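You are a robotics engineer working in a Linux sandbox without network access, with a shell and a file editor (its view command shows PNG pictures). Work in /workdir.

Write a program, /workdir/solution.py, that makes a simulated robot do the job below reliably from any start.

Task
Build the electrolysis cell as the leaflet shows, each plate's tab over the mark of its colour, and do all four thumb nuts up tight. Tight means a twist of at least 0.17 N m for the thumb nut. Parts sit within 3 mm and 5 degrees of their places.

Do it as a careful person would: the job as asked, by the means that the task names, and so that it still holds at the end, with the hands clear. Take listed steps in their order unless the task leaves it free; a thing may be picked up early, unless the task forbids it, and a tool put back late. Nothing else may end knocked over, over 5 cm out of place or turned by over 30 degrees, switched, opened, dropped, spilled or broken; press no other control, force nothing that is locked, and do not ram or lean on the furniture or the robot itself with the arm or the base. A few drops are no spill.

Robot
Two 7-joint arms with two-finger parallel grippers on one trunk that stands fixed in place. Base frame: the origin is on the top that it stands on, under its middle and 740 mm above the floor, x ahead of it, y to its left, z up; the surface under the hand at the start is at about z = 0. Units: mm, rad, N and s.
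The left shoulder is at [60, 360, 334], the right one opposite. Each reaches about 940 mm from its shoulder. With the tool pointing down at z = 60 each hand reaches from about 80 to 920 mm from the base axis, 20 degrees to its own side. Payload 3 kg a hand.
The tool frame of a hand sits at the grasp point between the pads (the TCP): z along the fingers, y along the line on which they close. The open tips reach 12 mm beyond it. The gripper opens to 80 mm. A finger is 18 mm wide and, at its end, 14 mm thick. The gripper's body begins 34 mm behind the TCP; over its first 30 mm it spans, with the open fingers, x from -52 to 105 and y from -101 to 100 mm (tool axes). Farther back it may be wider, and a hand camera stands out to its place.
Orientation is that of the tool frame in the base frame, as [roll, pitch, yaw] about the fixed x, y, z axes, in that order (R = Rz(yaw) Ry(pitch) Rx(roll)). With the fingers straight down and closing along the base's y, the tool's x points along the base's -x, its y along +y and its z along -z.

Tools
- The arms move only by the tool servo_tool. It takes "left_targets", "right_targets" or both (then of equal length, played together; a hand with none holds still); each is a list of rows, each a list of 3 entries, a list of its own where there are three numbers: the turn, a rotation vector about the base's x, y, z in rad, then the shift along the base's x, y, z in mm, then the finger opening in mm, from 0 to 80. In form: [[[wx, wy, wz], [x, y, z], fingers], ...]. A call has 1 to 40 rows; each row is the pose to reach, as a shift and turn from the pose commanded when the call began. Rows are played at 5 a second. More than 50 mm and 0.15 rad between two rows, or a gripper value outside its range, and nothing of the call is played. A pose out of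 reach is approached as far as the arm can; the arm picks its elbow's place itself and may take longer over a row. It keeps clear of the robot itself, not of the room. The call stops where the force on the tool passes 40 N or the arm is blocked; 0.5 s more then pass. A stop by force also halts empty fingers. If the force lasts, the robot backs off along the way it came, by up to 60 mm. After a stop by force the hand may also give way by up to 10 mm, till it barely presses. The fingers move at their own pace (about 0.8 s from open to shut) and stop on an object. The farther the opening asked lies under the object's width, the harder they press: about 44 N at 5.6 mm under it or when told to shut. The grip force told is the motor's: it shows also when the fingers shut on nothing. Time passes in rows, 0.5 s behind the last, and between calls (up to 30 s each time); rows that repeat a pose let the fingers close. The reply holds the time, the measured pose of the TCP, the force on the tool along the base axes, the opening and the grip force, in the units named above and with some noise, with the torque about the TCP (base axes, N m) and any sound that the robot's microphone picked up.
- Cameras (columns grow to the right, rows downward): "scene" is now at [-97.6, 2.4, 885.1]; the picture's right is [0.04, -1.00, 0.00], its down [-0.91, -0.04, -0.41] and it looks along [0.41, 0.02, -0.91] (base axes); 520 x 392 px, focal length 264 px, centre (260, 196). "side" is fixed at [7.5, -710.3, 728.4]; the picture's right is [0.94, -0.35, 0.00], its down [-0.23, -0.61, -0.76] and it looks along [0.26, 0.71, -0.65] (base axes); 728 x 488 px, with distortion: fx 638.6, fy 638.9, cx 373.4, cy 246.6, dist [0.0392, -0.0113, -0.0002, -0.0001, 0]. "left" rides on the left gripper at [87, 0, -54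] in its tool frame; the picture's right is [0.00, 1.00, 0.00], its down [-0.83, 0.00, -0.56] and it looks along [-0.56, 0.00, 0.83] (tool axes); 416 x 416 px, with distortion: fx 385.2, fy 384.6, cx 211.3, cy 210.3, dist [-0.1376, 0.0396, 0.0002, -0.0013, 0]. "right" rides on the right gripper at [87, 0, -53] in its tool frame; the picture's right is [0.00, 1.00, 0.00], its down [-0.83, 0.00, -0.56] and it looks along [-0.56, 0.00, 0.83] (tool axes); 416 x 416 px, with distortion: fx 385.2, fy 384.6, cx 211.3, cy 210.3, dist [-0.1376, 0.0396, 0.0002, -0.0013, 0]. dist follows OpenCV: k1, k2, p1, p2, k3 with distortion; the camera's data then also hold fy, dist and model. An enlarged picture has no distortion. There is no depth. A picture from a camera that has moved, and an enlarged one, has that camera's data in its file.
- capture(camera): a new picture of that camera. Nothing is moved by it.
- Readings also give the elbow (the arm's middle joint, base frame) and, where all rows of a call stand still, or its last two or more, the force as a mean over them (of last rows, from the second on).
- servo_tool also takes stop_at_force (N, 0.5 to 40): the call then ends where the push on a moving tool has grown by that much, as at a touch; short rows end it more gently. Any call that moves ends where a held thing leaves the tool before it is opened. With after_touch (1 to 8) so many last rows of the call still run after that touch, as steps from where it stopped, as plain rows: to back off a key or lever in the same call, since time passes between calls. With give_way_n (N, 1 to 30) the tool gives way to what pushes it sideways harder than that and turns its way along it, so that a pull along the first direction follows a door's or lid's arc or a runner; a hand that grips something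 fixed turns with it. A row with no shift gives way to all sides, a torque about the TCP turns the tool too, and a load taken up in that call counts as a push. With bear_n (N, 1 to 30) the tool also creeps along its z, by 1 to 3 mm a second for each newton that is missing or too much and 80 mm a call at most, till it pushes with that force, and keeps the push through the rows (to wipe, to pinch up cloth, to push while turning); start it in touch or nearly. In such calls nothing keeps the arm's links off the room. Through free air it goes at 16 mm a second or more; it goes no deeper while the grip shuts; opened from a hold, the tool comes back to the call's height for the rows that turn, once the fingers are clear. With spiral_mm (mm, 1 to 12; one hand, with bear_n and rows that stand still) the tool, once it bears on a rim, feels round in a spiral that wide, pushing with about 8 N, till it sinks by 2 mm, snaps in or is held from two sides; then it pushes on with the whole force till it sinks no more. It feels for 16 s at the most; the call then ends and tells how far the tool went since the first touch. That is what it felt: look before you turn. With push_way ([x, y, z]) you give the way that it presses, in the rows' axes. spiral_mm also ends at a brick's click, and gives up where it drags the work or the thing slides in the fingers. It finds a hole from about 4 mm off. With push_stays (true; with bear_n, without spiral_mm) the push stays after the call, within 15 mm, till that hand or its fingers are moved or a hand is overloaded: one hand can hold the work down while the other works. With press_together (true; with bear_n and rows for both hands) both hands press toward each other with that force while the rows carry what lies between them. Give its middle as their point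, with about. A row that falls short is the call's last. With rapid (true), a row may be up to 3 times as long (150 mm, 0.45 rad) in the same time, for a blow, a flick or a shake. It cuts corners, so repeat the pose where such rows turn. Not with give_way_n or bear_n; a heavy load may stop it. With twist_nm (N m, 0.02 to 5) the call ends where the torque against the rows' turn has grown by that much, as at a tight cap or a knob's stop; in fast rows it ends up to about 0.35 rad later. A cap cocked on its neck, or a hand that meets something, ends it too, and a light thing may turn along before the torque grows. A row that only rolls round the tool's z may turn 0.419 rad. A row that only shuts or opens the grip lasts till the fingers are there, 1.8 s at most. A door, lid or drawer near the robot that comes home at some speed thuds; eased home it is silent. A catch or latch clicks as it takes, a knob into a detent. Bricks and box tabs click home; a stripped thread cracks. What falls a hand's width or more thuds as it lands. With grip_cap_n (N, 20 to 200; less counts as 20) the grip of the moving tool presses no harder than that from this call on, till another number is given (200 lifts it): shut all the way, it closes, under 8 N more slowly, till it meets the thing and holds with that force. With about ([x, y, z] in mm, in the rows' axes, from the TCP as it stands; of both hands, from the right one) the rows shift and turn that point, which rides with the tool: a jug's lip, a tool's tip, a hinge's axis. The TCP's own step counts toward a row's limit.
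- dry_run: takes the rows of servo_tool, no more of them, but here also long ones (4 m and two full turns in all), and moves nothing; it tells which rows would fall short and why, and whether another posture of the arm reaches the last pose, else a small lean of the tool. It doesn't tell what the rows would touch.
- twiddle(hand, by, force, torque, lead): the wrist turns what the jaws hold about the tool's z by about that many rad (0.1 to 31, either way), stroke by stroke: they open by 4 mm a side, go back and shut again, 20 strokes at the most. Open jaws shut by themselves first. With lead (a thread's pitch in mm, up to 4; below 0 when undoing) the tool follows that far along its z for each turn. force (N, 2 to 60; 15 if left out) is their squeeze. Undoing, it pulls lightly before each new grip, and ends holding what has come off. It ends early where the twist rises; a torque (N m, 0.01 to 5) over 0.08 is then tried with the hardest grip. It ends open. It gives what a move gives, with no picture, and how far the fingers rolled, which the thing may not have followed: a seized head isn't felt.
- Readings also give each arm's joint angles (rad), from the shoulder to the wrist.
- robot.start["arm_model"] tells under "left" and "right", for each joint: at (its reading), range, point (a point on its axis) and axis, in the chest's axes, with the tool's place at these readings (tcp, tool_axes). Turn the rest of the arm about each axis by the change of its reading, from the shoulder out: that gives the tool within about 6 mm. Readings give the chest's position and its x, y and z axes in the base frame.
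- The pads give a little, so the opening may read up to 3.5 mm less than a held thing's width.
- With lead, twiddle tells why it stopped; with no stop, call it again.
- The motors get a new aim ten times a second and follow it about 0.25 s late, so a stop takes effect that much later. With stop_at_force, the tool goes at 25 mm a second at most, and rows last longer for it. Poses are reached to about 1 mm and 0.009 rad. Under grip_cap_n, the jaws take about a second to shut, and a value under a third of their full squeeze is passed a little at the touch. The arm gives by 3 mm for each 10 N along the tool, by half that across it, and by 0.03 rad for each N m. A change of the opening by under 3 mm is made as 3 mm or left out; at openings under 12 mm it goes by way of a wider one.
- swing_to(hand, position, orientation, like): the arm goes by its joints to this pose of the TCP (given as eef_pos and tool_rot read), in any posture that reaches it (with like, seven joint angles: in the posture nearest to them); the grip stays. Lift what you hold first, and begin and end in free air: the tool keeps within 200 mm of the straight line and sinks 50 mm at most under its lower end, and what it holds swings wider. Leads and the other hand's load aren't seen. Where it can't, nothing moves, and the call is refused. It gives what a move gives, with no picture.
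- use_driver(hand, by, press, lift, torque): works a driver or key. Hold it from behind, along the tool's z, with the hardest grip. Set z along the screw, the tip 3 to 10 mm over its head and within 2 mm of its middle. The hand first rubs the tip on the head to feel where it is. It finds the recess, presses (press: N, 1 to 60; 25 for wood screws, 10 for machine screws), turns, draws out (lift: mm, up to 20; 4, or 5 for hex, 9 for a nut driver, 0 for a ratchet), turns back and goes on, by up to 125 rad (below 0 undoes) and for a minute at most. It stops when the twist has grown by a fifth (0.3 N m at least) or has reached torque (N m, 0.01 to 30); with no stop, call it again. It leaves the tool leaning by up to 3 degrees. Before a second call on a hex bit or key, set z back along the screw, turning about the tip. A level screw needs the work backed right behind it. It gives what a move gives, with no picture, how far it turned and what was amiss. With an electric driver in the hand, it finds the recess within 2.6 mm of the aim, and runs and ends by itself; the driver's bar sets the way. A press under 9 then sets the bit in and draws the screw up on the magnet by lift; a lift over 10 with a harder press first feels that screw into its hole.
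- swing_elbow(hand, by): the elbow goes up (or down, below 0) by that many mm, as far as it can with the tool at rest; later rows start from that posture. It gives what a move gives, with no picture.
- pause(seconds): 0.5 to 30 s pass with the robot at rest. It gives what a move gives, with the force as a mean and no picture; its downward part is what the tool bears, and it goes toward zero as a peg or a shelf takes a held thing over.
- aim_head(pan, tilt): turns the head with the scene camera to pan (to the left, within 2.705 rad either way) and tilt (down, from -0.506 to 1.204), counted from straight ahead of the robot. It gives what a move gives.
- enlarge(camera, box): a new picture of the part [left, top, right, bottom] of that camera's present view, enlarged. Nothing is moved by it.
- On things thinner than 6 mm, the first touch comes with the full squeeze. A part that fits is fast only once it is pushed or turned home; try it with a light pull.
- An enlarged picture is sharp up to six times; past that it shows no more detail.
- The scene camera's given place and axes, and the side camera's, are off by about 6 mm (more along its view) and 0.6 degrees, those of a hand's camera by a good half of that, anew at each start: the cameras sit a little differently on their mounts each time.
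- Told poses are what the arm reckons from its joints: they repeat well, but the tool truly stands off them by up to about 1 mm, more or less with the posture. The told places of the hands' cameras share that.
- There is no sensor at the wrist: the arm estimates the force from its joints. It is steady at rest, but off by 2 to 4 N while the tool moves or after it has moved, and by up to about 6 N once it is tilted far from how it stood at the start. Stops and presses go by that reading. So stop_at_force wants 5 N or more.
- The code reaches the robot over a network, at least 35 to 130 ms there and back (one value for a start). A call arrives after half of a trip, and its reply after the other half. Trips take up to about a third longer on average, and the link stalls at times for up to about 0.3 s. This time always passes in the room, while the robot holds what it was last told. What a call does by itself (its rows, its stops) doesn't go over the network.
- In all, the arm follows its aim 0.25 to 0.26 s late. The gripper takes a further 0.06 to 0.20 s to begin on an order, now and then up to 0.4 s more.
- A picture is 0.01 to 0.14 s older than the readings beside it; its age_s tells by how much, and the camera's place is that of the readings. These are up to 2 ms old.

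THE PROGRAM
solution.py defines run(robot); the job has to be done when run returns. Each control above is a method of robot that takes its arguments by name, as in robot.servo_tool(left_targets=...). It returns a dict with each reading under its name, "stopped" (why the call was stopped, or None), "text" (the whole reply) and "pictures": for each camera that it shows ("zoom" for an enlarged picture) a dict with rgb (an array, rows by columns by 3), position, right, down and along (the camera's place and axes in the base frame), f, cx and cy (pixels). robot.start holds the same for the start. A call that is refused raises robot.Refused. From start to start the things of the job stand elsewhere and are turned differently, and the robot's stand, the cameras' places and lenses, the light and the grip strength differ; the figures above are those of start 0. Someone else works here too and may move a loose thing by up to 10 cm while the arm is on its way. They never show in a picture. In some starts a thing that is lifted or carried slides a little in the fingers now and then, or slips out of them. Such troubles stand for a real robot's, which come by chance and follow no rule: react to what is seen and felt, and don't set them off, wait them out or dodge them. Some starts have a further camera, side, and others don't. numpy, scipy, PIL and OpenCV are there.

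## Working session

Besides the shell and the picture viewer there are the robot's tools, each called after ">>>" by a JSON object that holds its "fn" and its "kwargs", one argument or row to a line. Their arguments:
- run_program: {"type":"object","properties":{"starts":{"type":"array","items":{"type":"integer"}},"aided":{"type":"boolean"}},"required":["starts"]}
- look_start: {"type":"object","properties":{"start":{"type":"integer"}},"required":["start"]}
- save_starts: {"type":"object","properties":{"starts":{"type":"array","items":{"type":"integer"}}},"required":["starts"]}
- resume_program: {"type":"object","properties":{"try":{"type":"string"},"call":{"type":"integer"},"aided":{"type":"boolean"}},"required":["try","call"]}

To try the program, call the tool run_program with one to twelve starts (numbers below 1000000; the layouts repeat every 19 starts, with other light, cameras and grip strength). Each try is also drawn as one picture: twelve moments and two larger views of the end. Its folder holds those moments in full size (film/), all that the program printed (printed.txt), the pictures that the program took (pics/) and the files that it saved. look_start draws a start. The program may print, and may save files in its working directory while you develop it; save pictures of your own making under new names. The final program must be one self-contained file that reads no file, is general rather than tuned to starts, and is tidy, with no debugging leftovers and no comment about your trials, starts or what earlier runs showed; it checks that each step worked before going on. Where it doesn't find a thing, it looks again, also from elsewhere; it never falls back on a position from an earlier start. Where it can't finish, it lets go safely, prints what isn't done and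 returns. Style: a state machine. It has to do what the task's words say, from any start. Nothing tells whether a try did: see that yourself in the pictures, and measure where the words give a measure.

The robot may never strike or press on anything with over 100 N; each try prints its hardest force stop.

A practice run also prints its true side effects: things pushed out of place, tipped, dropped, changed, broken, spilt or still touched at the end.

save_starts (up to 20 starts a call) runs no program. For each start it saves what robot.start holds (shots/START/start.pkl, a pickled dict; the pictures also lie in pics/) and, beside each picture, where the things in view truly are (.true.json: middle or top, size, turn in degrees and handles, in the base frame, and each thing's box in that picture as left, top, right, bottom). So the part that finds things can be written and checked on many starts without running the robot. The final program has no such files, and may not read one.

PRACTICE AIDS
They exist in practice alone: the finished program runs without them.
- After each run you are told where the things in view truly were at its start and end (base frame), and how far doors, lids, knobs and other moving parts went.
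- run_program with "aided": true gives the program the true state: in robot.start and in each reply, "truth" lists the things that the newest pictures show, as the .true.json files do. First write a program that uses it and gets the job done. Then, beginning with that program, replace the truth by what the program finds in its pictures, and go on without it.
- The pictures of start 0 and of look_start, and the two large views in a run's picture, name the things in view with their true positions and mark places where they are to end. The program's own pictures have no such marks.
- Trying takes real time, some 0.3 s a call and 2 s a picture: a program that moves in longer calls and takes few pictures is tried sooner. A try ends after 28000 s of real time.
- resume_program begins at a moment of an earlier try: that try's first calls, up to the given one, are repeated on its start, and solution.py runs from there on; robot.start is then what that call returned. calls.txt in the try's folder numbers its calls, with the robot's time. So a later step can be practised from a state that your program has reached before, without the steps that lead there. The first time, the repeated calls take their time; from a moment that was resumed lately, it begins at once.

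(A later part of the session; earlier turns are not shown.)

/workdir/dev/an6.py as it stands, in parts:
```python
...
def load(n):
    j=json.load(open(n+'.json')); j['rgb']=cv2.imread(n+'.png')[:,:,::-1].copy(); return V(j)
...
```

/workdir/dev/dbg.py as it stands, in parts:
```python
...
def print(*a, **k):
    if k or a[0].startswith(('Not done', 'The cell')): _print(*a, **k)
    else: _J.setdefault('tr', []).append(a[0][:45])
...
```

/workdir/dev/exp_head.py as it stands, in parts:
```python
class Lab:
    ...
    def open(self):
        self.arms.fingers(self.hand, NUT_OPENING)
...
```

>>> {"fn": "run_program", "kwargs": {
  "starts": [57,75,94,43,91,86,21,93,18,113,77,20],
  "aided": true
}}

```text
start 57: the program ran to its end; ended at 1889 s after 1561 calls; force stops 2, the hardest at 40 N; side effects: none; picture: runs/062_start57/film.png
truly, at the start (base frame, mm): cell base middle [238.0, 20.0, 40.0], turned 27.0 degrees; cell gasket middle [261.0, 337.0, 20.0], turned -95.0 degrees; anode plate middle [373.0, 211.0, 20.0], turned -86.0 degrees; membrane frame middle [345.0, 342.0, 20.0], turned -100.0 degrees; cathode plate middle [274.0, 203.0, 20.0], turned -99.0 degrees; cell gasket middle [460.0, 220.0, 14.0], turned -97.0 degrees; top cell block middle [141.0, -165.0, 9.0], turned 157.0 degrees; clamp bar middle [423.0, -237.0, 17.0], turned -85.0 degrees; clamp bar middle [388.0, -292.0, 18.0], turned -89.0 degrees; thumb nut middle [289.0, -126.0, 8.0], turned -18.0 degrees; thumb nut middle [592.0, -280.0, 8.0], turned 4.0 degrees; thumb nut middle [468.0, -192.0, 12.0], turned 135.0 degrees; thumb nut middle [414.0, -330.0, 12.0], turned 168.0 degrees; leaflet middle [634.0, -1.0, 133.0], turned -89.0 degrees
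truly, at the end (base frame, mm): cell base middle [237.0, 18.0, 40.0], turned 20.0 degrees; cell gasket middle [237.0, 18.0, 31.0], turned -159.0 degrees; anode plate middle [226.0, 14.0, 34.0], turned 20.0 degrees; membrane frame middle [237.0, 18.0, 37.0], turned -159.0 degrees; cathode plate middle [249.0, 23.0, 41.0], turned 21.0 degrees; cell gasket middle [237.0, 19.0, 44.0], turned -159.0 degrees; top cell block middle [236.0, 18.0, 54.0], turned -160.0 degrees; clamp bar middle [260.0, 28.0, 67.0], turned -160.0 degrees; clamp bar middle [213.0, 10.0, 67.0], turned -160.0 degrees; thumb nut middle [247.0, 65.0, 79.0], turned -136.0 degrees; thumb nut middle [199.0, 47.0, 79.0], turned -34.0 degrees; thumb nut middle [275.0, -10.0, 79.0], turned 150.0 degrees; thumb nut middle [227.0, -28.0, 79.0], turned -121.0 degrees
APPROACH: the thumb nut is not where it was
TIGHTEN: the right wrist was stopped in its turn: stopped in row 6 (right hand): the force on the tool passed its limit at 40 N (the readings are from after the stop); the commanded pose is now the measured one
TIGHTEN: the right wrist was stopped in its turn: stopped in row 5 (right hand): the force on the tool passed its limit at 40 N (the readings are from after the stop); the commanded pose is now the measured one
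The cell is built and its four nuts are tight.
job ended at 1695.6
visits 20 gains 0:209 1:200 2:216 3:199 0:187 1:155 2:180 3:180 0:2 1:33 2:26 2B1 3:33 3B4 0:21 0B3 1:16 1B0 2:0 2B1 3:25 3B2 0:4 0B3 1:0 1B0 2:1 2B0 3:3 3B6
PROBE nut 0 right grip 21.0 mean 0.30 N m [0.13, 0.22, 0.56, 0.27, 0.32] yielded 7 deg in all
PROBE nut 1 right grip 21.4 mean 0.24 N m [0.24, 0.15, 0.23, 0.37, 0.21] yielded 0 deg in all
PROBE nut 2 right grip 20.7 mean 0.23 N m [0.19, 0.22, 0.35, 0.42, -0.04] yielded 0 deg in all
PROBE nut 3 right grip 21.4 mean 0.21 N m [0.05, 0.34, 0.17, 0.2, 0.28] yielded 2 deg in all

start 75: the program ran to its end; ended at 2276 s after 1776 calls; force stops 4, the hardest at 40 N; side effects: none; picture: runs/062_start75/film.png
truly, at the start (base frame, mm): cell base middle [166.0, 77.0, 40.0], turned -105.0 degrees; cell gasket middle [214.0, 453.0, 20.0], turned -90.0 degrees; anode plate middle [311.0, 314.0, 20.0], turned -110.0 degrees; membrane frame middle [298.0, 443.0, 20.0], turned -85.0 degrees; cathode plate middle [207.0, 309.0, 20.0], turned -94.0 degrees; cell gasket middle [403.0, 324.0, 14.0], turned -91.0 degrees; top cell block middle [200.0, -163.0, 9.0], turned 127.0 degrees; clamp bar middle [340.0, -95.0, 18.0], turned -89.0 degrees; clamp bar middle [356.0, -154.0, 18.0], turned -96.0 degrees; thumb nut middle [427.0, 63.0, 8.0], turned -38.0 degrees; thumb nut middle [280.0, 69.0, 8.0], turned 165.0 degrees; thumb nut middle [298.0, -6.0, 8.0], turned -131.0 degrees; leaflet middle [579.0, 100.0, 133.0], turned -90.0 degrees
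truly, at the end (base frame, mm): cell base middle [161.0, 76.0, 40.0], turned -112.0 degrees; cell gasket middle [161.0, 77.0, 31.0], turned -113.0 degrees; anode plate middle [165.0, 87.0, 34.0], turned -112.0 degrees; membrane frame middle [161.0, 76.0, 37.0], turned 68.0 degrees; cathode plate middle [156.0, 65.0, 41.0], turned -112.0 degrees; cell gasket middle [161.0, 77.0, 44.0], turned -112.0 degrees; top cell block middle [161.0, 77.0, 54.0], turned 68.0 degrees; clamp bar middle [151.0, 53.0, 67.0], turned -113.0 degrees; clamp bar middle [170.0, 101.0, 67.0], turned -112.0 degrees; thumb nut middle [134.0, 116.0, 79.0], turned 43.0 degrees; thumb nut middle [114.0, 67.0, 79.0], turned 159.0 degrees; thumb nut middle [208.0, 86.0, 79.0], turned 3.0 degrees; thumb nut middle [188.0, 37.0, 79.0], turned -117.0 degrees
CHOOSE: there is no way to take the cathode plate as it seems to lie
The cell is built and its four nuts are tight.
job ended at 2071.0
visits 24 gains 0:204 1:209 2:213 3:200 0:179 1:151 2:183 3:179 0:32 0B3 1:33 2:19 2B1 3:41 0:18 0B2 1:19 1B0 2:0 2B1 3:24 3B4 0:11 0B5 1:0 1B0 2:0 2B1 3:7 3B6 0:0 0B0 1:0 1B0 2:0 2B1 3:0 3B1
PROBE nut 0 right grip 21.7 mean 0.35 N m [0.38, 0.28, 0.37, 0.44, 0.32] yielded 0 deg in all
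PROBE nut 1 right grip 21.8 mean 0.26 N m [0.08, 0.08, 0.29, 0.29, 0.57] yielded 0 deg in all
PROBE nut 2 right grip 21.6 mean 0.30 N m [0.06, 0.46, 0.13, 0.48, 0.36] yielded 0 deg in all
PROBE nut 3 right grip 22.1 mean 0.25 N m [0.3, 0.26, 0.22, 0.31, 0.16] yielded 2 deg in all

start 94: the program ran to its end; ended at 2241 s after 1779 calls; force stops 2, the hardest at 40 N; side effects: none; picture: runs/062_start94/film.png
truly, at the start (base frame, mm): cell base middle [166.0, 77.0, 40.0], turned -105.0 degrees; cell gasket middle [213.0, 453.0, 20.0], turned -90.0 degrees; anode plate middle [311.0, 314.0, 20.0], turned -110.0 degrees; membrane frame middle [298.0, 443.0, 20.0], turned -85.0 degrees; cathode plate middle [207.0, 309.0, 20.0], turned -94.0 degrees; cell gasket middle [402.0, 324.0, 14.0], turned -91.0 degrees; top cell block middle [200.0, -163.0, 9.0], turned 127.0 degrees; clamp bar middle [340.0, -95.0, 18.0], turned -89.0 degrees; clamp bar middle [356.0, -154.0, 18.0], turned -96.0 degrees; thumb nut middle [427.0, 63.0, 8.0], turned -38.0 degrees; thumb nut middle [340.0, -236.0, 12.0], turned 55.0 degrees; thumb nut middle [280.0, 69.0, 8.0], turned 165.0 degrees; thumb nut middle [298.0, -6.0, 8.0], turned -131.0 degrees; leaflet middle [579.0, 100.0, 133.0], turned -90.0 degrees
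truly, at the end (base frame, mm): cell base middle [165.0, 72.0, 40.0], turned -110.0 degrees; cell gasket middle [165.0, 73.0, 31.0], turned -110.0 degrees; anode plate middle [169.0, 83.0, 34.0], turned -110.0 degrees; membrane frame middle [165.0, 72.0, 37.0], turned -110.0 degrees; cathode plate middle [161.0, 62.0, 41.0], turned -110.0 degrees; cell gasket middle [165.0, 73.0, 44.0], turned -110.0 degrees; top cell block middle [165.0, 72.0, 54.0], turned 70.0 degrees; clamp bar middle [156.0, 49.0, 67.0], turned -110.0 degrees; clamp bar middle [174.0, 98.0, 67.0], turned -110.0 degrees; thumb nut middle [136.0, 110.0, 79.0], turned 20.0 degrees; thumb nut middle [119.0, 61.0, 79.0], turned 156.0 degrees; thumb nut middle [212.0, 83.0, 79.0], turned 10.0 degrees; thumb nut middle [194.0, 34.0, 79.0], turned -118.0 degrees
APPROACH: no plan for taking the gasket holds
TIGHTEN: the right wrist was stopped in its turn: stopped in row 6 (right hand): the force on the tool passed its limit at 40 N (the readings are from after the stop); the commanded pose is now the measured one
TIGHTEN: the right wrist was stopped in its turn: stopped in row 6 (right hand): the force on the tool passed its limit at 40 N (the readings are from after the stop); the commanded pose is now the measured one
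The cell is built and its four nuts are tight.
job ended at 2034.1
visits 24 gains 0:203 1:189 2:199 3:200 0:179 1:156 2:179 3:179 0:41 0B3 1:39 2:24 2B0 3:50 0:18 0B5 1:21 1B0 2:0 2B0 3:19 3B6 0:1 0B4 1:0 1B1 2:1 2B0 3:1 3B3 0:1 0B0 1:0 2:0 2B0 3:0 3B2
PROBE nut 0 right grip 22.2 mean 0.25 N m [0.04, 0.24, 0.3, 0.5, 0.18] yielded 0 deg in all
PROBE nut 1 right grip 22.3 mean 0.31 N m [0.22, 0.41, 0.28, 0.32, 0.35] yielded 0 deg in all
PROBE nut 2 right grip 21.8 mean 0.28 N m [0.27, 0.19, 0.39, 0.32, 0.25] yielded 0 deg in all
PROBE nut 3 right grip 21.9 mean 0.27 N m [0.26, 0.31, 0.18, 0.2, 0.39] yielded 2 deg in all

start 43: the program ran to its end; ended at 2086 s after 1637 calls; force stops 1, the hardest at 40 N; side effects: none; picture: runs/062_start43/film.png
truly, at the start (base frame, mm): cell base middle [215.0, 36.0, 40.0], turned -164.0 degrees; cell gasket middle [213.0, 399.0, 20.0], turned -88.0 degrees; anode plate middle [330.0, 257.0, 20.0], turned -94.0 degrees; membrane frame middle [321.0, 400.0, 20.0], turned -77.0 degrees; cathode plate middle [229.0, 274.0, 20.0], turned -93.0 degrees; cell gasket middle [405.0, 245.0, 20.0], turned -90.0 degrees; top cell block middle [200.0, -217.0, 9.0], turned -124.0 degrees; clamp bar middle [355.0, -196.0, 18.0], turned -91.0 degrees; clamp bar middle [340.0, -239.0, 18.0], turned -96.0 degrees; thumb nut middle [344.0, -283.0, 12.0], turned 85.0 degrees; thumb nut middle [65.0, -63.0, 8.0], turned 10.0 degrees; thumb nut middle [358.0, -82.0, 9.0], turned 29.0 degrees; thumb nut middle [510.0, -231.0, 8.0], turned 152.0 degrees; leaflet middle [558.0, 43.0, 133.0], turned -88.0 degrees
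truly, at the end (base frame, mm): cell base middle [215.0, 36.0, 40.0], turned -170.0 degrees; cell gasket middle [215.0, 36.0, 44.0], turned -170.0 degrees; anode plate middle [228.0, 38.0, 34.0], turned -170.0 degrees; membrane frame middle [215.0, 37.0, 38.0], turned -170.0 degrees; cathode plate middle [204.0, 35.0, 41.0], turned -170.0 degrees; cell gasket middle [216.0, 36.0, 31.0], turned -170.0 degrees; top cell block middle [216.0, 36.0, 55.0], turned -170.0 degrees; clamp bar middle [241.0, 41.0, 68.0], turned 10.0 degrees; clamp bar middle [191.0, 31.0, 68.0], turned -170.0 degrees; thumb nut middle [196.0, -8.0, 79.0], turned 132.0 degrees; thumb nut middle [248.0, 1.0, 79.0], turned -106.0 degrees; thumb nut middle [234.0, 80.0, 79.0], turned 149.0 degrees; thumb nut middle [183.0, 71.0, 79.0], turned -88.0 degrees
truly, parts that move: teal kit box lid flap turns from 90 (shut) to 0 (open) degrees: 0 at the start, 0 to 0 on the way, 0 at the end; teal kit box lid turns from 90 (shut) to 0 (open) degrees: 0 at the start, 0 to 0 on the way, 0 at the end
ALIGN: the part slipped out of the fingers
CHECK: the gasket is not on the cell
GRIP: the part slipped out of the fingers
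TIGHTEN: the right wrist was stopped in its turn: stopped in row 4 (right hand): the force on the tool passed its limit at 40 N (the readings are from after the stop); the commanded pose is now the measured one
The cell is built and its four nuts are tight.
job ended at 1895.2
visits 20 gains 0:203 1:199 2:210 3:199 0:74 1:100 2:73 3:82 0:0 0B1 1:0 1B1 2:1 2B3 3:1 3B4 0:0 0B2 1:0 1B2 2:0 2B1 3:1 3B0 0:0 1:0 1B3 2:1 2B2 3:1 3B2
PROBE nut 0 right grip 22.0 mean 0.32 N m [0.36, 0.3, 0.33, 0.22, 0.36] yielded 1 deg in all
PROBE nut 1 right grip 22.1 mean 0.31 N m [0.22, 0.42, 0.47, 0.32, 0.09] yielded 1 deg in all
PROBE nut 2 right grip 22.3 mean 0.27 N m [0.22, 0.16, 0.34, 0.26, 0.36] yielded 1 deg in all
PROBE nut 3 right grip 22.1 mean 0.31 N m [0.43, 0.2, 0.34, 0.32, 0.25] yielded 1 deg in all

start 91: the program ran to its end; ended at 1698 s after 1461 calls; force stops 1, the hardest at 40 N; side effects: none; picture: runs/062_start91/film.png
truly, at the start (base frame, mm): cell base middle [317.0, -36.0, 40.0], turned -170.0 degrees; cell gasket middle [288.0, 344.0, 19.0], turned -100.0 degrees; anode plate middle [360.0, 208.0, 20.0], turned -93.0 degrees; membrane frame middle [389.0, 341.0, 17.0], turned -103.0 degrees; cathode plate middle [266.0, 209.0, 20.0], turned -92.0 degrees; cell gasket middle [455.0, 191.0, 20.0], turned -89.0 degrees; top cell block middle [130.0, -178.0, 9.0], turned -40.0 degrees; clamp bar middle [419.0, -172.0, 8.0], turned -88.0 degrees; clamp bar middle [405.0, -294.0, 18.0], turned -100.0 degrees; thumb nut middle [573.0, -344.0, 8.0], turned -27.0 degrees; thumb nut middle [226.0, -175.0, 8.0], turned 142.0 degrees; thumb nut middle [508.0, -200.0, 10.0], turned -7.0 degrees; thumb nut middle [458.0, -45.0, 8.0],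 turned -168.0 degrees; leaflet middle [632.0, -28.0, 133.0], turned -89.0 degrees
truly, at the end (base frame, mm): cell base middle [314.0, -40.0, 40.0], turned -176.0 degrees; cell gasket middle [314.0, -40.0, 44.0], turned -176.0 degrees; anode plate middle [325.0, -39.0, 34.0], turned -175.0 degrees; membrane frame middle [314.0, -39.0, 38.0], turned 4.0 degrees; cathode plate middle [302.0, -40.0, 41.0], turned -176.0 degrees; cell gasket middle [313.0, -40.0, 31.0], turned -176.0 degrees; top cell block middle [313.0, -40.0, 55.0], turned 4.0 degrees; clamp bar middle [288.0, -41.0, 68.0], turned -176.0 degrees; clamp bar middle [340.0, -37.0, 68.0], turned -176.0 degrees; thumb nut middle [285.0, -2.0, 79.0], turned 59.0 degrees; thumb nut middle [337.0, 2.0, 79.0], turned -49.0 degrees; thumb nut middle [343.0, -78.0, 79.0], turned -149.0 degrees; thumb nut middle [291.0, -82.0, 79.0], turned -145.0 degrees
TIGHTEN: the right wrist was stopped in its turn: stopped in row 6 (right hand): the force on the tool passed its limit at 40 N (the readings are from after the stop); the commanded pose is now the measured one
The cell is built and its four nuts are tight.
job ended at 1520.8
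visits 20 gains 0:206 1:219 2:197 3:192 0:49 0B5 1:69 2:88 3:103 0:0 0B1 1:1 1B0 2:0 2B2 3:1 3B2 0:0 0B0 1:1 1B0 2:0 2B1 3:1 3B2 0:0 1:0 1B0 2:0 2B1 3:0 3B1
PROBE nut 0 left grip 22.6 mean 0.27 N m [0.34, 0.26, 0.18, 0.19, 0.38] yielded 1 deg in all
PROBE nut 1 left grip 22.7 mean 0.25 N m [0.25, 0.24, 0.05, 0.26, 0.44] yielded 1 deg in all
PROBE nut 2 left grip 23.1 mean 0.26 N m [0.15, 0.29, 0.36, 0.3, 0.24] yielded 1 deg in all
PROBE nut 3 left grip 23.0 mean 0.30 N m [0.28, 0.46, 0.15, 0.4, 0.19] yielded 1 deg in all

start 86: the program ran to its end; ended at 1804 s after 1514 calls; force stops 0; side effects: none; picture: runs/062_start86/film.png
truly, at the start (base frame, mm): cell base middle [200.0, 37.0, 40.0], turned 8.0 degrees; cell gasket middle [267.0, 345.0, 20.0], turned -98.0 degrees; anode plate middle [366.0, 207.0, 20.0], turned -74.0 degrees; membrane frame middle [366.0, 343.0, 20.0], turned -99.0 degrees; cathode plate middle [265.0, 193.0, 20.0], turned -90.0 degrees; cell gasket middle [468.0, 192.0, 20.0], turned -88.0 degrees; top cell block middle [161.0, -217.0, 9.0], turned -27.0 degrees; clamp bar middle [399.0, -193.0, 18.0], turned -85.0 degrees; clamp bar middle [432.0, -237.0, 15.0], turned -93.0 degrees; thumb nut middle [468.0, -27.0, 8.0], turned 45.0 degrees; thumb nut middle [356.0, -384.0, 8.0], turned 20.0 degrees; thumb nut middle [320.0, 29.0, 8.0], turned 148.0 degrees; thumb nut middle [411.0, 2.0, 8.0], turned -5.0 degrees; leaflet middle [629.0, 0.0, 133.0], turned -90.0 degrees
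truly, at the end (base frame, mm): cell base middle [199.0, 34.0, 40.0], turned 3.0 degrees; cell gasket middle [198.0, 34.0, 44.0], turned -177.0 degrees; anode plate middle [188.0, 33.0, 34.0], turned 3.0 degrees; membrane frame middle [200.0, 34.0, 38.0], turned -177.0 degrees; cathode plate middle [211.0, 35.0, 41.0], turned 3.0 degrees; cell gasket middle [199.0, 34.0, 31.0], turned 3.0 degrees; top cell block middle [199.0, 34.0, 55.0], turned 3.0 degrees; clamp bar middle [174.0, 33.0, 68.0], turned -177.0 degrees; clamp bar middle [225.0, 36.0, 68.0], turned -177.0 degrees; thumb nut middle [227.0, -5.0, 79.0], turned -140.0 degrees; thumb nut middle [171.0, 73.0, 79.0], turned -50.0 degrees; thumb nut middle [175.0, -7.0, 79.0], turned -158.0 degrees; thumb nut middle [223.0, 75.0, 79.0], turned 8.0 degrees
GRIP: the part slipped out of the fingers
The cell is built and its four nuts are tight.
job ended at 1613.4
visits 20 gains 0:199 1:199 2:220 3:209 0:101 1:85 2:67 3:77 0:1 0B0 1:0 1B2 2:0 2B1 3:1 3B1 0:0 0B0 1:0 1B1 2:0 2B2 3:1 3B0 0:0 0B0 1:0 1B2 2:1 2B1 3:1 3B0
PROBE nut 0 right grip 24.2 mean 0.35 N m [0.4, 0.34, 0.3, 0.46, 0.26] yielded 1 deg in all
PROBE nut 1 right grip 24.2 mean 0.38 N m [0.4, 0.6, 0.2, 0.3, 0.42] yielded 1 deg in all
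PROBE nut 2 right grip 23.8 mean 0.33 N m [0.34, 0.31, 0.24, 0.57, 0.2] yielded 2 deg in all
PROBE nut 3 right grip 24.2 mean 0.28 N m [0.27, 0.41, 0.12, 0.32, 0.28] yielded 2 deg in all

start 21: the program ran to its end; ended at 1941 s after 1584 calls; force stops 1, the hardest at 40 N; side effects: none; picture: runs/062_start21/film.png
truly, at the start (base frame, mm): cell base middle [290.0, 5.0, 40.0], turned 31.0 degrees; cell gasket middle [269.0, 347.0, 20.0], turned -89.0 degrees; anode plate middle [363.0, 220.0, 20.0], turned -88.0 degrees; membrane frame middle [442.0, 358.0, 6.0], turned -87.0 degrees; cathode plate middle [275.0, 202.0, 20.0], turned -91.0 degrees; cell gasket middle [452.0, 223.0, 14.0], turned -103.0 degrees; top cell block middle [260.0, -175.0, 9.0], turned -67.0 degrees; clamp bar middle [409.0, -200.0, 18.0], turned -82.0 degrees; clamp bar middle [389.0, -270.0, 18.0], turned -90.0 degrees; thumb nut middle [279.0, -416.0, 8.0], turned -129.0 degrees; thumb nut middle [448.0, -61.0, 8.0], turned -19.0 degrees; thumb nut middle [450.0, -396.0, 8.0], turned -160.0 degrees; thumb nut middle [281.0, -320.0, 8.0], turned 162.0 degrees; leaflet middle [623.0, -35.0, 133.0], turned -89.0 degrees
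truly, at the end (base frame, mm): cell base middle [290.0, 3.0, 40.0], turned 27.0 degrees; cell gasket middle [290.0, 3.0, 44.0], turned -153.0 degrees; anode plate middle [279.0, -2.0, 34.0], turned 27.0 degrees; membrane frame middle [289.0, 3.0, 38.0], turned -153.0 degrees; cathode plate middle [301.0, 9.0, 41.0], turned 27.0 degrees; cell gasket middle [289.0, 3.0, 31.0], turned -153.0 degrees; top cell block middle [289.0, 3.0, 55.0], turned 27.0 degrees; clamp bar middle [266.0, -8.0, 68.0], turned -153.0 degrees; clamp bar middle [312.0, 15.0, 68.0], turned -153.0 degrees; thumb nut middle [248.0, 27.0, 79.0], turned -40.0 degrees; thumb nut middle [295.0, 51.0, 79.0], turned -59.0 degrees; thumb nut middle [331.0, -21.0, 79.0], turned 39.0 degrees; thumb nut middle [285.0, -44.0, 79.0], turned -10.0 degrees
GRIP: the part slipped out of the fingers
CARRY: the part slipped out of the fingers
TIGHTEN: the right wrist was stopped in its turn: stopped in row 6 (right hand): the force on the tool passed its limit at 40 N (the readings are from after the stop); the commanded pose is now the measured one
The cell is built and its four nuts are tight.
job ended at 1757.1
visits 20 gains 0:217 1:199 2:198 3:199 0:58 1:97 2:92 3:79 0:1 0B0 1:1 1B0 2:1 2B1 3:0 3B3 0:0 1:0 1B3 2:0 2B2 3:1 3B1 0:1 0B0 1:1 1B0 2:1 2B1 3:0 3B2
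PROBE nut 0 left grip 23.1 mean 0.27 N m [0.34, 0.17, 0.25, 0.23, 0.36] yielded 1 deg in all
PROBE nut 1 left grip 22.7 mean 0.26 N m [0.3, 0.25, 0.17, 0.3, 0.27] yielded 1 deg in all
PROBE nut 2 left grip 23.1 mean 0.23 N m [0.23, 0.12, 0.34, 0.19, 0.26] yielded 1 deg in all
PROBE nut 3 left grip 23.0 mean 0.28 N m [0.36, 0.4, 0.17, 0.22, 0.28] yielded 1 deg in all

start 93: the program ran to its end; ended at 1706 s after 1462 calls; force stops 0; side effects: none; picture: runs/062_start93/film.png
truly, at the start (base frame, mm): cell base middle [285.0, -88.0, 40.0], turned -175.0 degrees; cell gasket middle [265.0, 245.0, 20.0], turned -90.0 degrees; anode plate middle [371.0, 99.0, 20.0], turned -80.0 degrees; membrane frame middle [361.0, 246.0, 20.0], turned -102.0 degrees; cathode plate middle [278.0, 121.0, 20.0], turned -90.0 degrees; cell gasket middle [455.0, 95.0, 20.0], turned -90.0 degrees; top cell block middle [83.0, -154.0, 9.0], turned -124.0 degrees; clamp bar middle [390.0, -313.0, 18.0], turned -90.0 degrees; clamp bar middle [404.0, -274.0, 8.0], turned -93.0 degrees; thumb nut middle [469.0, -359.0, 12.0], turned 165.0 degrees; thumb nut middle [518.0, -540.0, 8.0], turned -56.0 degrees; thumb nut middle [594.0, -364.0, 8.0], turned 38.0 degrees; thumb nut middle [383.0, -232.0, 8.0], turned -179.0 degrees; leaflet middle [611.0, -84.0, 133.0], turned -87.0 degrees
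truly, at the end (base frame, mm): cell base middle [282.0, -83.0, 40.0], turned -178.0 degrees; cell gasket middle [282.0, -83.0, 44.0], turned -178.0 degrees; anode plate middle [294.0, -82.0, 34.0], turned -178.0 degrees; membrane frame middle [282.0, -83.0, 38.0], turned -178.0 degrees; cathode plate middle [270.0, -83.0, 41.0], turned -178.0 degrees; cell gasket middle [281.0, -83.0, 31.0], turned 3.0 degrees; top cell block middle [282.0, -83.0, 55.0], turned 3.0 degrees; clamp bar middle [256.0, -84.0, 68.0], turned -178.0 degrees; clamp bar middle [307.0, -81.0, 68.0], turned -178.0 degrees; thumb nut middle [254.0, -44.0, 79.0], turned 73.0 degrees; thumb nut middle [306.0, -42.0, 79.0], turned 99.0 degrees; thumb nut middle [309.0, -122.0, 79.0], turned 100.0 degrees; thumb nut middle [257.0, -124.0, 79.0], turned -127.0 degrees
The cell is built and its four nuts are tight.
job ended at 1525.1
visits 20 gains 0:218 1:205 2:211 3:200 0:54 1:80 2:84 3:97 0:1 0B0 1:0 1B1 2:1 2B2 3:1 3B2 0:1 0B0 1:0 1B1 2:0 2B1 3:1 3B1 0:0 0B1 1:0 1B1 2:0 2B2 3:1 3B1
PROBE nut 0 left grip 26.8 mean 0.27 N m [0.43, 0.2, 0.15, 0.07, 0.48] yielded 2 deg in all
PROBE nut 1 left grip 26.8 mean 0.32 N m [0.34, 0.24, 0.51, 0.24, 0.25] yielded 1 deg in all
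PROBE nut 2 left grip 26.4 mean 0.34 N m [0.23, 0.25, 0.44, 0.32, 0.45] yielded 1 deg in all
PROBE nut 3 left grip 27.1 mean 0.32 N m [0.38, 0.55, 0.23, 0.26, 0.17] yielded 1 deg in all

start 18: the program ran to its end; ended at 2215 s after 1734 calls; force stops 0; side effects: none; picture: runs/062_start18/film.png
truly, at the start (base frame, mm): cell base middle [166.0, 77.0, 40.0], turned -105.0 degrees; cell gasket middle [214.0, 453.0, 20.0], turned -90.0 degrees; anode plate middle [311.0, 314.0, 20.0], turned -110.0 degrees; membrane frame middle [298.0, 443.0, 20.0], turned -85.0 degrees; cathode plate middle [207.0, 309.0, 20.0], turned -94.0 degrees; cell gasket middle [403.0, 324.0, 14.0], turned -91.0 degrees; top cell block middle [200.0, -163.0, 9.0], turned 127.0 degrees; clamp bar middle [340.0, -95.0, 18.0], turned -89.0 degrees; clamp bar middle [356.0, -154.0, 18.0], turned -96.0 degrees; thumb nut middle [427.0, 63.0, 8.0], turned -38.0 degrees; thumb nut middle [340.0, -236.0, 12.0], turned 55.0 degrees; thumb nut middle [280.0, 69.0, 8.0], turned 165.0 degrees; thumb nut middle [298.0, -6.0, 8.0], turned -131.0 degrees; leaflet middle [579.0, 100.0, 133.0], turned -90.0 degrees
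truly, at the end (base frame, mm): cell base middle [162.0, 75.0, 40.0], turned -114.0 degrees; cell gasket middle [162.0, 76.0, 31.0], turned -114.0 degrees; anode plate middle [167.0, 86.0, 34.0], turned -114.0 degrees; membrane frame middle [162.0, 75.0, 37.0], turned 66.0 degrees; cathode plate middle [157.0, 64.0, 41.0], turned -114.0 degrees; cell gasket middle [162.0, 75.0, 44.0], turned -114.0 degrees; top cell block middle [162.0, 75.0, 54.0], turned 66.0 degrees; clamp bar middle [151.0, 52.0, 67.0], turned -115.0 degrees; clamp bar middle [172.0, 99.0, 67.0], turned -114.0 degrees; thumb nut middle [136.0, 115.0, 79.0], turned 13.0 degrees; thumb nut middle [115.0, 68.0, 79.0], turned 162.0 degrees; thumb nut middle [209.0, 82.0, 79.0], turned -19.0 degrees; thumb nut middle [188.0, 35.0, 79.0], turned -120.0 degrees
The cell is built and its four nuts are tight.
job ended at 2017.1
visits 24 gains 0:203 1:206 2:208 3:199 0:179 1:204 2:190 3:184 0:31 0B5 1:0 1B0 2:13 2B1 3:68 0:36 0B0 1:0 1B1 2:0 2B0 3:25 3B3 0:1 0B0 1:0 1B1 2:0 2B1 3:1 3B2 0:1 0B0 1:0 1B1 2:0 2B1 3:1 3B1
PROBE nut 0 right grip 29.0 mean 0.40 N m [0.39, 0.38, 0.44, 0.36, 0.44] yielded 0 deg in all
PROBE nut 1 right grip 28.7 mean 0.40 N m [0.39, 0.36, 0.4, 0.41, 0.43] yielded -1 deg in all
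PROBE nut 2 right grip 29.6 mean 0.40 N m [0.42, 0.41, 0.38, 0.33, 0.45] yielded 0 deg in all
PROBE nut 3 right grip 29.7 mean 0.43 N m [0.45, 0.43, 0.5, 0.36, 0.39] yielded 1 deg in all

start 113: the program ran to its end; ended at 1933 s after 1494 calls; force stops 1, the hardest at 40 N; side effects: none; picture: runs/062_start113/film.png
truly, at the start (base frame, mm): cell base middle [166.0, 77.0, 40.0], turned -105.0 degrees; cell gasket middle [214.0, 453.0, 20.0], turned -90.0 degrees; anode plate middle [311.0, 314.0, 20.0], turned -110.0 degrees; membrane frame middle [298.0, 443.0, 20.0], turned -85.0 degrees; cathode plate middle [207.0, 309.0, 20.0], turned -94.0 degrees; cell gasket middle [403.0, 324.0, 14.0], turned -91.0 degrees; top cell block middle [200.0, -163.0, 9.0], turned 127.0 degrees; clamp bar middle [340.0, -95.0, 18.0], turned -89.0 degrees; clamp bar middle [356.0, -154.0, 18.0], turned -96.0 degrees; thumb nut middle [427.0, 63.0, 8.0], turned -38.0 degrees; thumb nut middle [340.0, -236.0, 12.0], turned 55.0 degrees; thumb nut middle [280.0, 69.0, 8.0], turned 165.0 degrees; thumb nut middle [298.0, -6.0, 8.0], turned -131.0 degrees; leaflet middle [579.0, 100.0, 133.0], turned -90.0 degrees
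truly, at the end (base frame, mm): cell base middle [168.0, 73.0, 40.0], turned -107.0 degrees; cell gasket middle [168.0, 73.0, 31.0], turned -107.0 degrees; anode plate middle [171.0, 84.0, 34.0], turned -107.0 degrees; membrane frame middle [168.0, 73.0, 37.0], turned 73.0 degrees; cathode plate middle [164.0, 61.0, 41.0], turned -107.0 degrees; cell gasket middle [167.0, 73.0, 44.0], turned -107.0 degrees; top cell block middle [168.0, 73.0, 54.0], turned 73.0 degrees; clamp bar middle [160.0, 49.0, 67.0], turned -107.0 degrees; clamp bar middle [174.0, 97.0, 67.0], turned -107.0 degrees; thumb nut middle [137.0, 109.0, 79.0], turned 46.0 degrees; thumb nut middle [122.0, 59.0, 79.0], turned 168.0 degrees; thumb nut middle [214.0, 86.0, 79.0], turned -21.0 degrees; thumb nut middle [198.0, 36.0, 79.0], turned -114.0 degrees
The cell is built and its four nuts are tight.
job ended at 1730.2
visits 16 gains 0:215 1:210 2:208 3:207 0:208 1:185 2:189 3:202 0:26 1:18 2:13 3:63 0:3 1:0 2:0 3:4
PROBE nut 0 right grip 34.7 mean 0.49 N m [0.44, 0.29, 0.62, 0.74, 0.37] yielded 0 deg in all
PROBE nut 1 right grip 35.0 mean 0.45 N m [0.38, 0.39, 0.4, 0.46, 0.64] yielded 0 deg in all
PROBE nut 2 right grip 34.7 mean 0.64 N m [0.57, 0.58, 0.84, 0.7, 0.5] yielded 0 deg in all
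PROBE nut 3 right grip 34.4 mean 0.46 N m [0.49, 0.72, 0.21, 0.48, 0.4] yielded 2 deg in all

start 77: the program ran to its end; ended at 1774 s after 1505 calls; force stops 0; side effects: none; picture: runs/062_start77/film.png
truly, at the start (base frame, mm): cell base middle [179.0, -48.0, 40.0], turned -109.0 degrees; cell gasket middle [275.0, 345.0, 20.0], turned -83.0 degrees; anode plate middle [342.0, 216.0, 20.0], turned -89.0 degrees; membrane frame middle [369.0, 352.0, 20.0], turned -93.0 degrees; cathode plate middle [261.0, 220.0, 20.0], turned -93.0 degrees; cell gasket middle [424.0, 185.0, 16.0], turned -89.0 degrees; top cell block middle [235.0, -313.0, 9.0], turned 81.0 degrees; clamp bar middle [405.0, -250.0, 18.0], turned -85.0 degrees; clamp bar middle [422.0, -310.0, 17.0], turned -90.0 degrees; thumb nut middle [436.0, -173.0, 12.0], turned 74.0 degrees; thumb nut middle [449.0, -413.0, 8.0], turned 166.0 degrees; thumb nut middle [611.0, -273.0, 8.0], turned -69.0 degrees; thumb nut middle [325.0, -15.0, 8.0], turned -61.0 degrees; leaflet middle [630.0, -30.0, 133.0], turned -89.0 degrees
truly, at the end (base frame, mm): cell base middle [177.0, -47.0, 40.0], turned -109.0 degrees; cell gasket middle [177.0, -47.0, 31.0], turned -109.0 degrees; anode plate middle [181.0, -36.0, 34.0], turned -109.0 degrees; membrane frame middle [178.0, -47.0, 37.0], turned -109.0 degrees; cathode plate middle [173.0, -58.0, 41.0], turned -109.0 degrees; cell gasket middle [177.0, -47.0, 44.0], turned -109.0 degrees; top cell block middle [177.0, -47.0, 54.0], turned -109.0 degrees; clamp bar middle [186.0, -23.0, 67.0], turned -109.0 degrees; clamp bar middle [170.0, -71.0, 67.0], turned -109.0 degrees; thumb nut middle [148.0, -10.0, 79.0], turned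 80.0 degrees; thumb nut middle [131.0, -59.0, 79.0], turned -86.0 degrees; thumb nut middle [224.0, -36.0, 79.0], turned -175.0 degrees; thumb nut middle [207.0, -85.0, 79.0], turned -109.0 degrees
GRIP: the part slipped out of the fingers
CARRY: the part slipped out of the fingers
The cell is built and its four nuts are tight.
job ended at 1587.3
visits 16 gains 0:200 1:200 2:187 3:200 0:187 1:179 2:169 3:206 0:73 1:25 2:138 3:70 0:0 1:1 2:0 3:2
PROBE nut 0 left grip 42.4 mean 0.57 N m [0.39, 0.63, 0.61, 0.49, 0.76] yielded 0 deg in all
PROBE nut 1 left grip 42.4 mean 0.57 N m [0.55, 0.56, 0.55, 0.52, 0.68] yielded 0 deg in all
PROBE nut 2 left grip 42.3 mean 0.55 N m [0.43, 0.55, 0.73, 0.59, 0.46] yielded 0 deg in all
PROBE nut 3 left grip 42.5 mean 0.48 N m [0.58, 0.52, 0.54, 0.38, 0.36] yielded 2 deg in all

start 20: the program ran to its end; ended at 1631 s after 1350 calls; force stops 0; side effects: none; picture: runs/062_start20/film.png
truly, at the start (base frame, mm): cell base middle [179.0, -48.0, 40.0], turned -109.0 degrees; cell gasket middle [275.0, 344.0, 20.0], turned -83.0 degrees; anode plate middle [342.0, 216.0, 20.0], turned -89.0 degrees; membrane frame middle [369.0, 352.0, 20.0], turned -93.0 degrees; cathode plate middle [261.0, 220.0, 20.0], turned -93.0 degrees; cell gasket middle [425.0, 185.0, 16.0], turned -90.0 degrees; top cell block middle [235.0, -313.0, 9.0], turned 81.0 degrees; clamp bar middle [405.0, -250.0, 18.0], turned -85.0 degrees; clamp bar middle [422.0, -310.0, 17.0], turned -90.0 degrees; thumb nut middle [436.0, -173.0, 12.0], turned 74.0 degrees; thumb nut middle [449.0, -413.0, 8.0], turned 166.0 degrees; thumb nut middle [611.0, -273.0, 8.0], turned -69.0 degrees; thumb nut middle [325.0, -15.0, 8.0], turned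 -61.0 degrees; leaflet middle [630.0, -30.0, 133.0], turned -89.0 degrees
truly, at the end (base frame, mm): cell base middle [179.0, -48.0, 40.0], turned -109.0 degrees; cell gasket middle [180.0, -48.0, 44.0], turned -109.0 degrees; anode plate middle [183.0, -37.0, 34.0], turned -110.0 degrees; membrane frame middle [180.0, -48.0, 38.0], turned -110.0 degrees; cathode plate middle [175.0, -60.0, 41.0], turned -109.0 degrees; cell gasket middle [179.0, -49.0, 31.0], turned -109.0 degrees; top cell block middle [180.0, -48.0, 55.0], turned 71.0 degrees; clamp bar middle [187.0, -24.0, 68.0], turned -109.0 degrees; clamp bar middle [171.0, -73.0, 68.0], turned -109.0 degrees; thumb nut middle [150.0, -11.0, 79.0], turned 147.0 degrees; thumb nut middle [133.0, -60.0, 79.0], turned -14.0 degrees; thumb nut middle [226.0, -37.0, 79.0], turned 10.0 degrees; thumb nut middle [209.0, -86.0, 79.0], turned -98.0 degrees
GRIP: the part slipped out of the fingers
The cell is built and its four nuts are tight.
job ended at 1448.1
visits 12 gains 0:200 1:207 2:186 3:206 0:111 1:103 2:99 3:71 0:0 1:1 2:1 3:0
PROBE nut 0 left grip 35.3 mean 0.41 N m [0.34, 0.45, 0.42, 0.45, 0.39] yielded 2 deg in all
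PROBE nut 1 left grip 34.6 mean 0.43 N m [0.4, 0.39, 0.5, 0.4, 0.46] yielded 2 deg in all
PROBE nut 2 left grip 35.2 mean 0.43 N m [0.49, 0.5, 0.32, 0.4, 0.44] yielded 2 deg in all
PROBE nut 3 left grip 35.2 mean 0.48 N m [0.52, 0.5, 0.59, 0.36, 0.4] yielded 2 deg in all
```

```bash
cd /workdir; python3 - <<'E'
import glob,json
for d in sorted(glob.glob('shots/*'),key=lambda p:int(p.split('/')[1])):
    f=glob.glob(d+'/pics/*scene*.true.json') or glob.glob(d+'/*scene*.true.json')
    if not f: continue
    t=json.load(open(f[0])); t=t if isinstance(t,list) else t.get('things',t)
    g=[x['centre'] for x in t if x['name']=='cell gasket']
    print(d.split('/')[1],int(d.split('/')[1])%19,g,[round(c[0]-c[1]) for c in g])
E
```

```text
0 0 [[261.0, 337.0, 20.0], [459.0, 220.0, 14.0]] [-76, 239]
1 1 [[275.0, 344.0, 20.0], [425.0, 185.0, 16.0]] [-69, 240]
2 2 [[269.0, 347.0, 20.0], [452.0, 223.0, 14.0]] [-78, 229]
3 3 [[237.0, 298.0, 19.0], [403.0, 166.0, 17.0]] [-61, 237]
4 4 [[293.0, 455.0, 16.0], [451.0, 294.0, 20.0]] [-162, 157]
5 5 [[213.0, 399.0, 20.0], [405.0, 245.0, 20.0]] [-186, 160]
6 6 [[255.0, 352.0, 20.0], [463.0, 202.0, 20.0]] [-97, 261]
7 7 [[215.0, 395.0, 20.0], [405.0, 245.0, 20.0]] [-180, 160]
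8 8 [[278.0, 352.0, 20.0], [452.0, 214.0, 18.0]] [-74, 238]
9 9 [[261.0, 452.0, 20.0], [455.0, 295.0, 20.0]] [-191, 160]
10 10 [[267.0, 345.0, 20.0], [468.0, 192.0, 20.0]] [-78, 276]
11 11 [[290.0, 354.0, 18.0], [453.0, 222.0, 14.0]] [-64, 231]
12 12 [[264.0, 343.0, 20.0], [457.0, 196.0, 20.0]] [-79, 261]
13 13 [[277.0, 350.0, 20.0], [452.0, 187.0, 20.0]] [-73, 265]
14 14 [[286.0, 392.0, 19.0], [428.0, 283.0, 14.0]] [-106, 145]
15 15 [[288.0, 344.0, 19.0], [455.0, 191.0, 20.0]] [-56, 264]
16 16 [[334.0, 441.0, 18.0], [456.0, 290.0, 20.0]] [-107, 166]
17 17 [[265.0, 245.0, 20.0], [455.0, 95.0, 20.0]] [20, 360]
18 18 [[214.0, 453.0, 20.0], [403.0, 324.0, 14.0]] [-239, 79]
```

```bash
cd /workdir; ls; ls dev; wc -l dev/m*.py; cat dev/build.sh
```

```text
__pycache__
dev
dev_bak1
dev_bak10
dev_bak2
dev_bak3
dev_bak4
dev_bak5
dev_bak6
dev_bak7
dev_bak8
dev_bak9
final_candidate_1.py
pics
runs
shots
solution.py
start0
v
an10.py
an11.py
an12.py
an13.py
an14.py
an15.py
an16.py
an17.py
an3.py
an4.py
an5.py
an6.py
an7.py
an8.py
an9.py
build.sh
dbg.py
e1.py
e10.py
e11.py
e12.py
e13.py
e14.py
e15.py
e2.py
e3.py
e4.py
e5.py
e6.py
e7.py
e8.py
e9.py
ends.py
exp1.py
exp2.py
exp3.py
exp_head.py
kin0.py
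lib.py
load.py
m0_head.py
m1_body.py
m2_arms.py
m3_shapes.py
m4_sight.py
m5_plan.py
m6_world.py
m7_job.py
measure.py
measure_resume.py
mk_nuts.py
mkres.py
mont.py
mounts.pkl
nl.py
nutest.py
nuts.pkl
par3.pkl
probe.py
probe_full.py
probe_resume.py
res.py
short.py
short_res.py
sm.py
stops.pkl
sv.py
t1.py
t10.py
t11.py
t12.py
t13.py
t14.py
t15.py
t16.py
t17.py
t18.py
t19.py
t2.py
t20.py
t21.py
t22.py
t23.py
t24.py
t25.py
t26.py
t27.py
t28.py
t29.py
t3.pkl
t3.py
t30.py
t31.py
t32.py
t33.py
t4.py
t40.py
t41.pkl
t41.py
t42.py
t43.py
t44.py
t45.py
t46.py
t5.py
t6.pkl
t6.py
t7.py
t8.py
t86.py
t86b.py
t86c.py
t9.py
t95.py
t_drag.py
t_drag2.py
tf2.py
tfalse.py
v0.py
x1.py
x2.py
x3.py
xlib.py
    90 dev/m0_head.py
   284 dev/m1_body.py
   163 dev/m2_arms.py
   313 dev/m3_shapes.py
   403 dev/m4_sight.py
   374 dev/m5_plan.py
   300 dev/m6_world.py
   605 dev/m7_job.py
    41 dev/measure.py
    14 dev/measure_resume.py
    27 dev/mk_nuts.py
    35 dev/mkres.py
    14 dev/mont.py
  2663 total
#!/bin/bash
cd /workdir/dev; cat m0_head.py m1_body.py m2_arms.py m3_shapes.py m4_sight.py m5_plan.py m6_world.py m7_job.py "$@" > ../solution.py; python3 -m pyflakes ../solution.py 2>/dev/null; python3 -m py_compile ../solution.py && wc -l ../solution.py
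```

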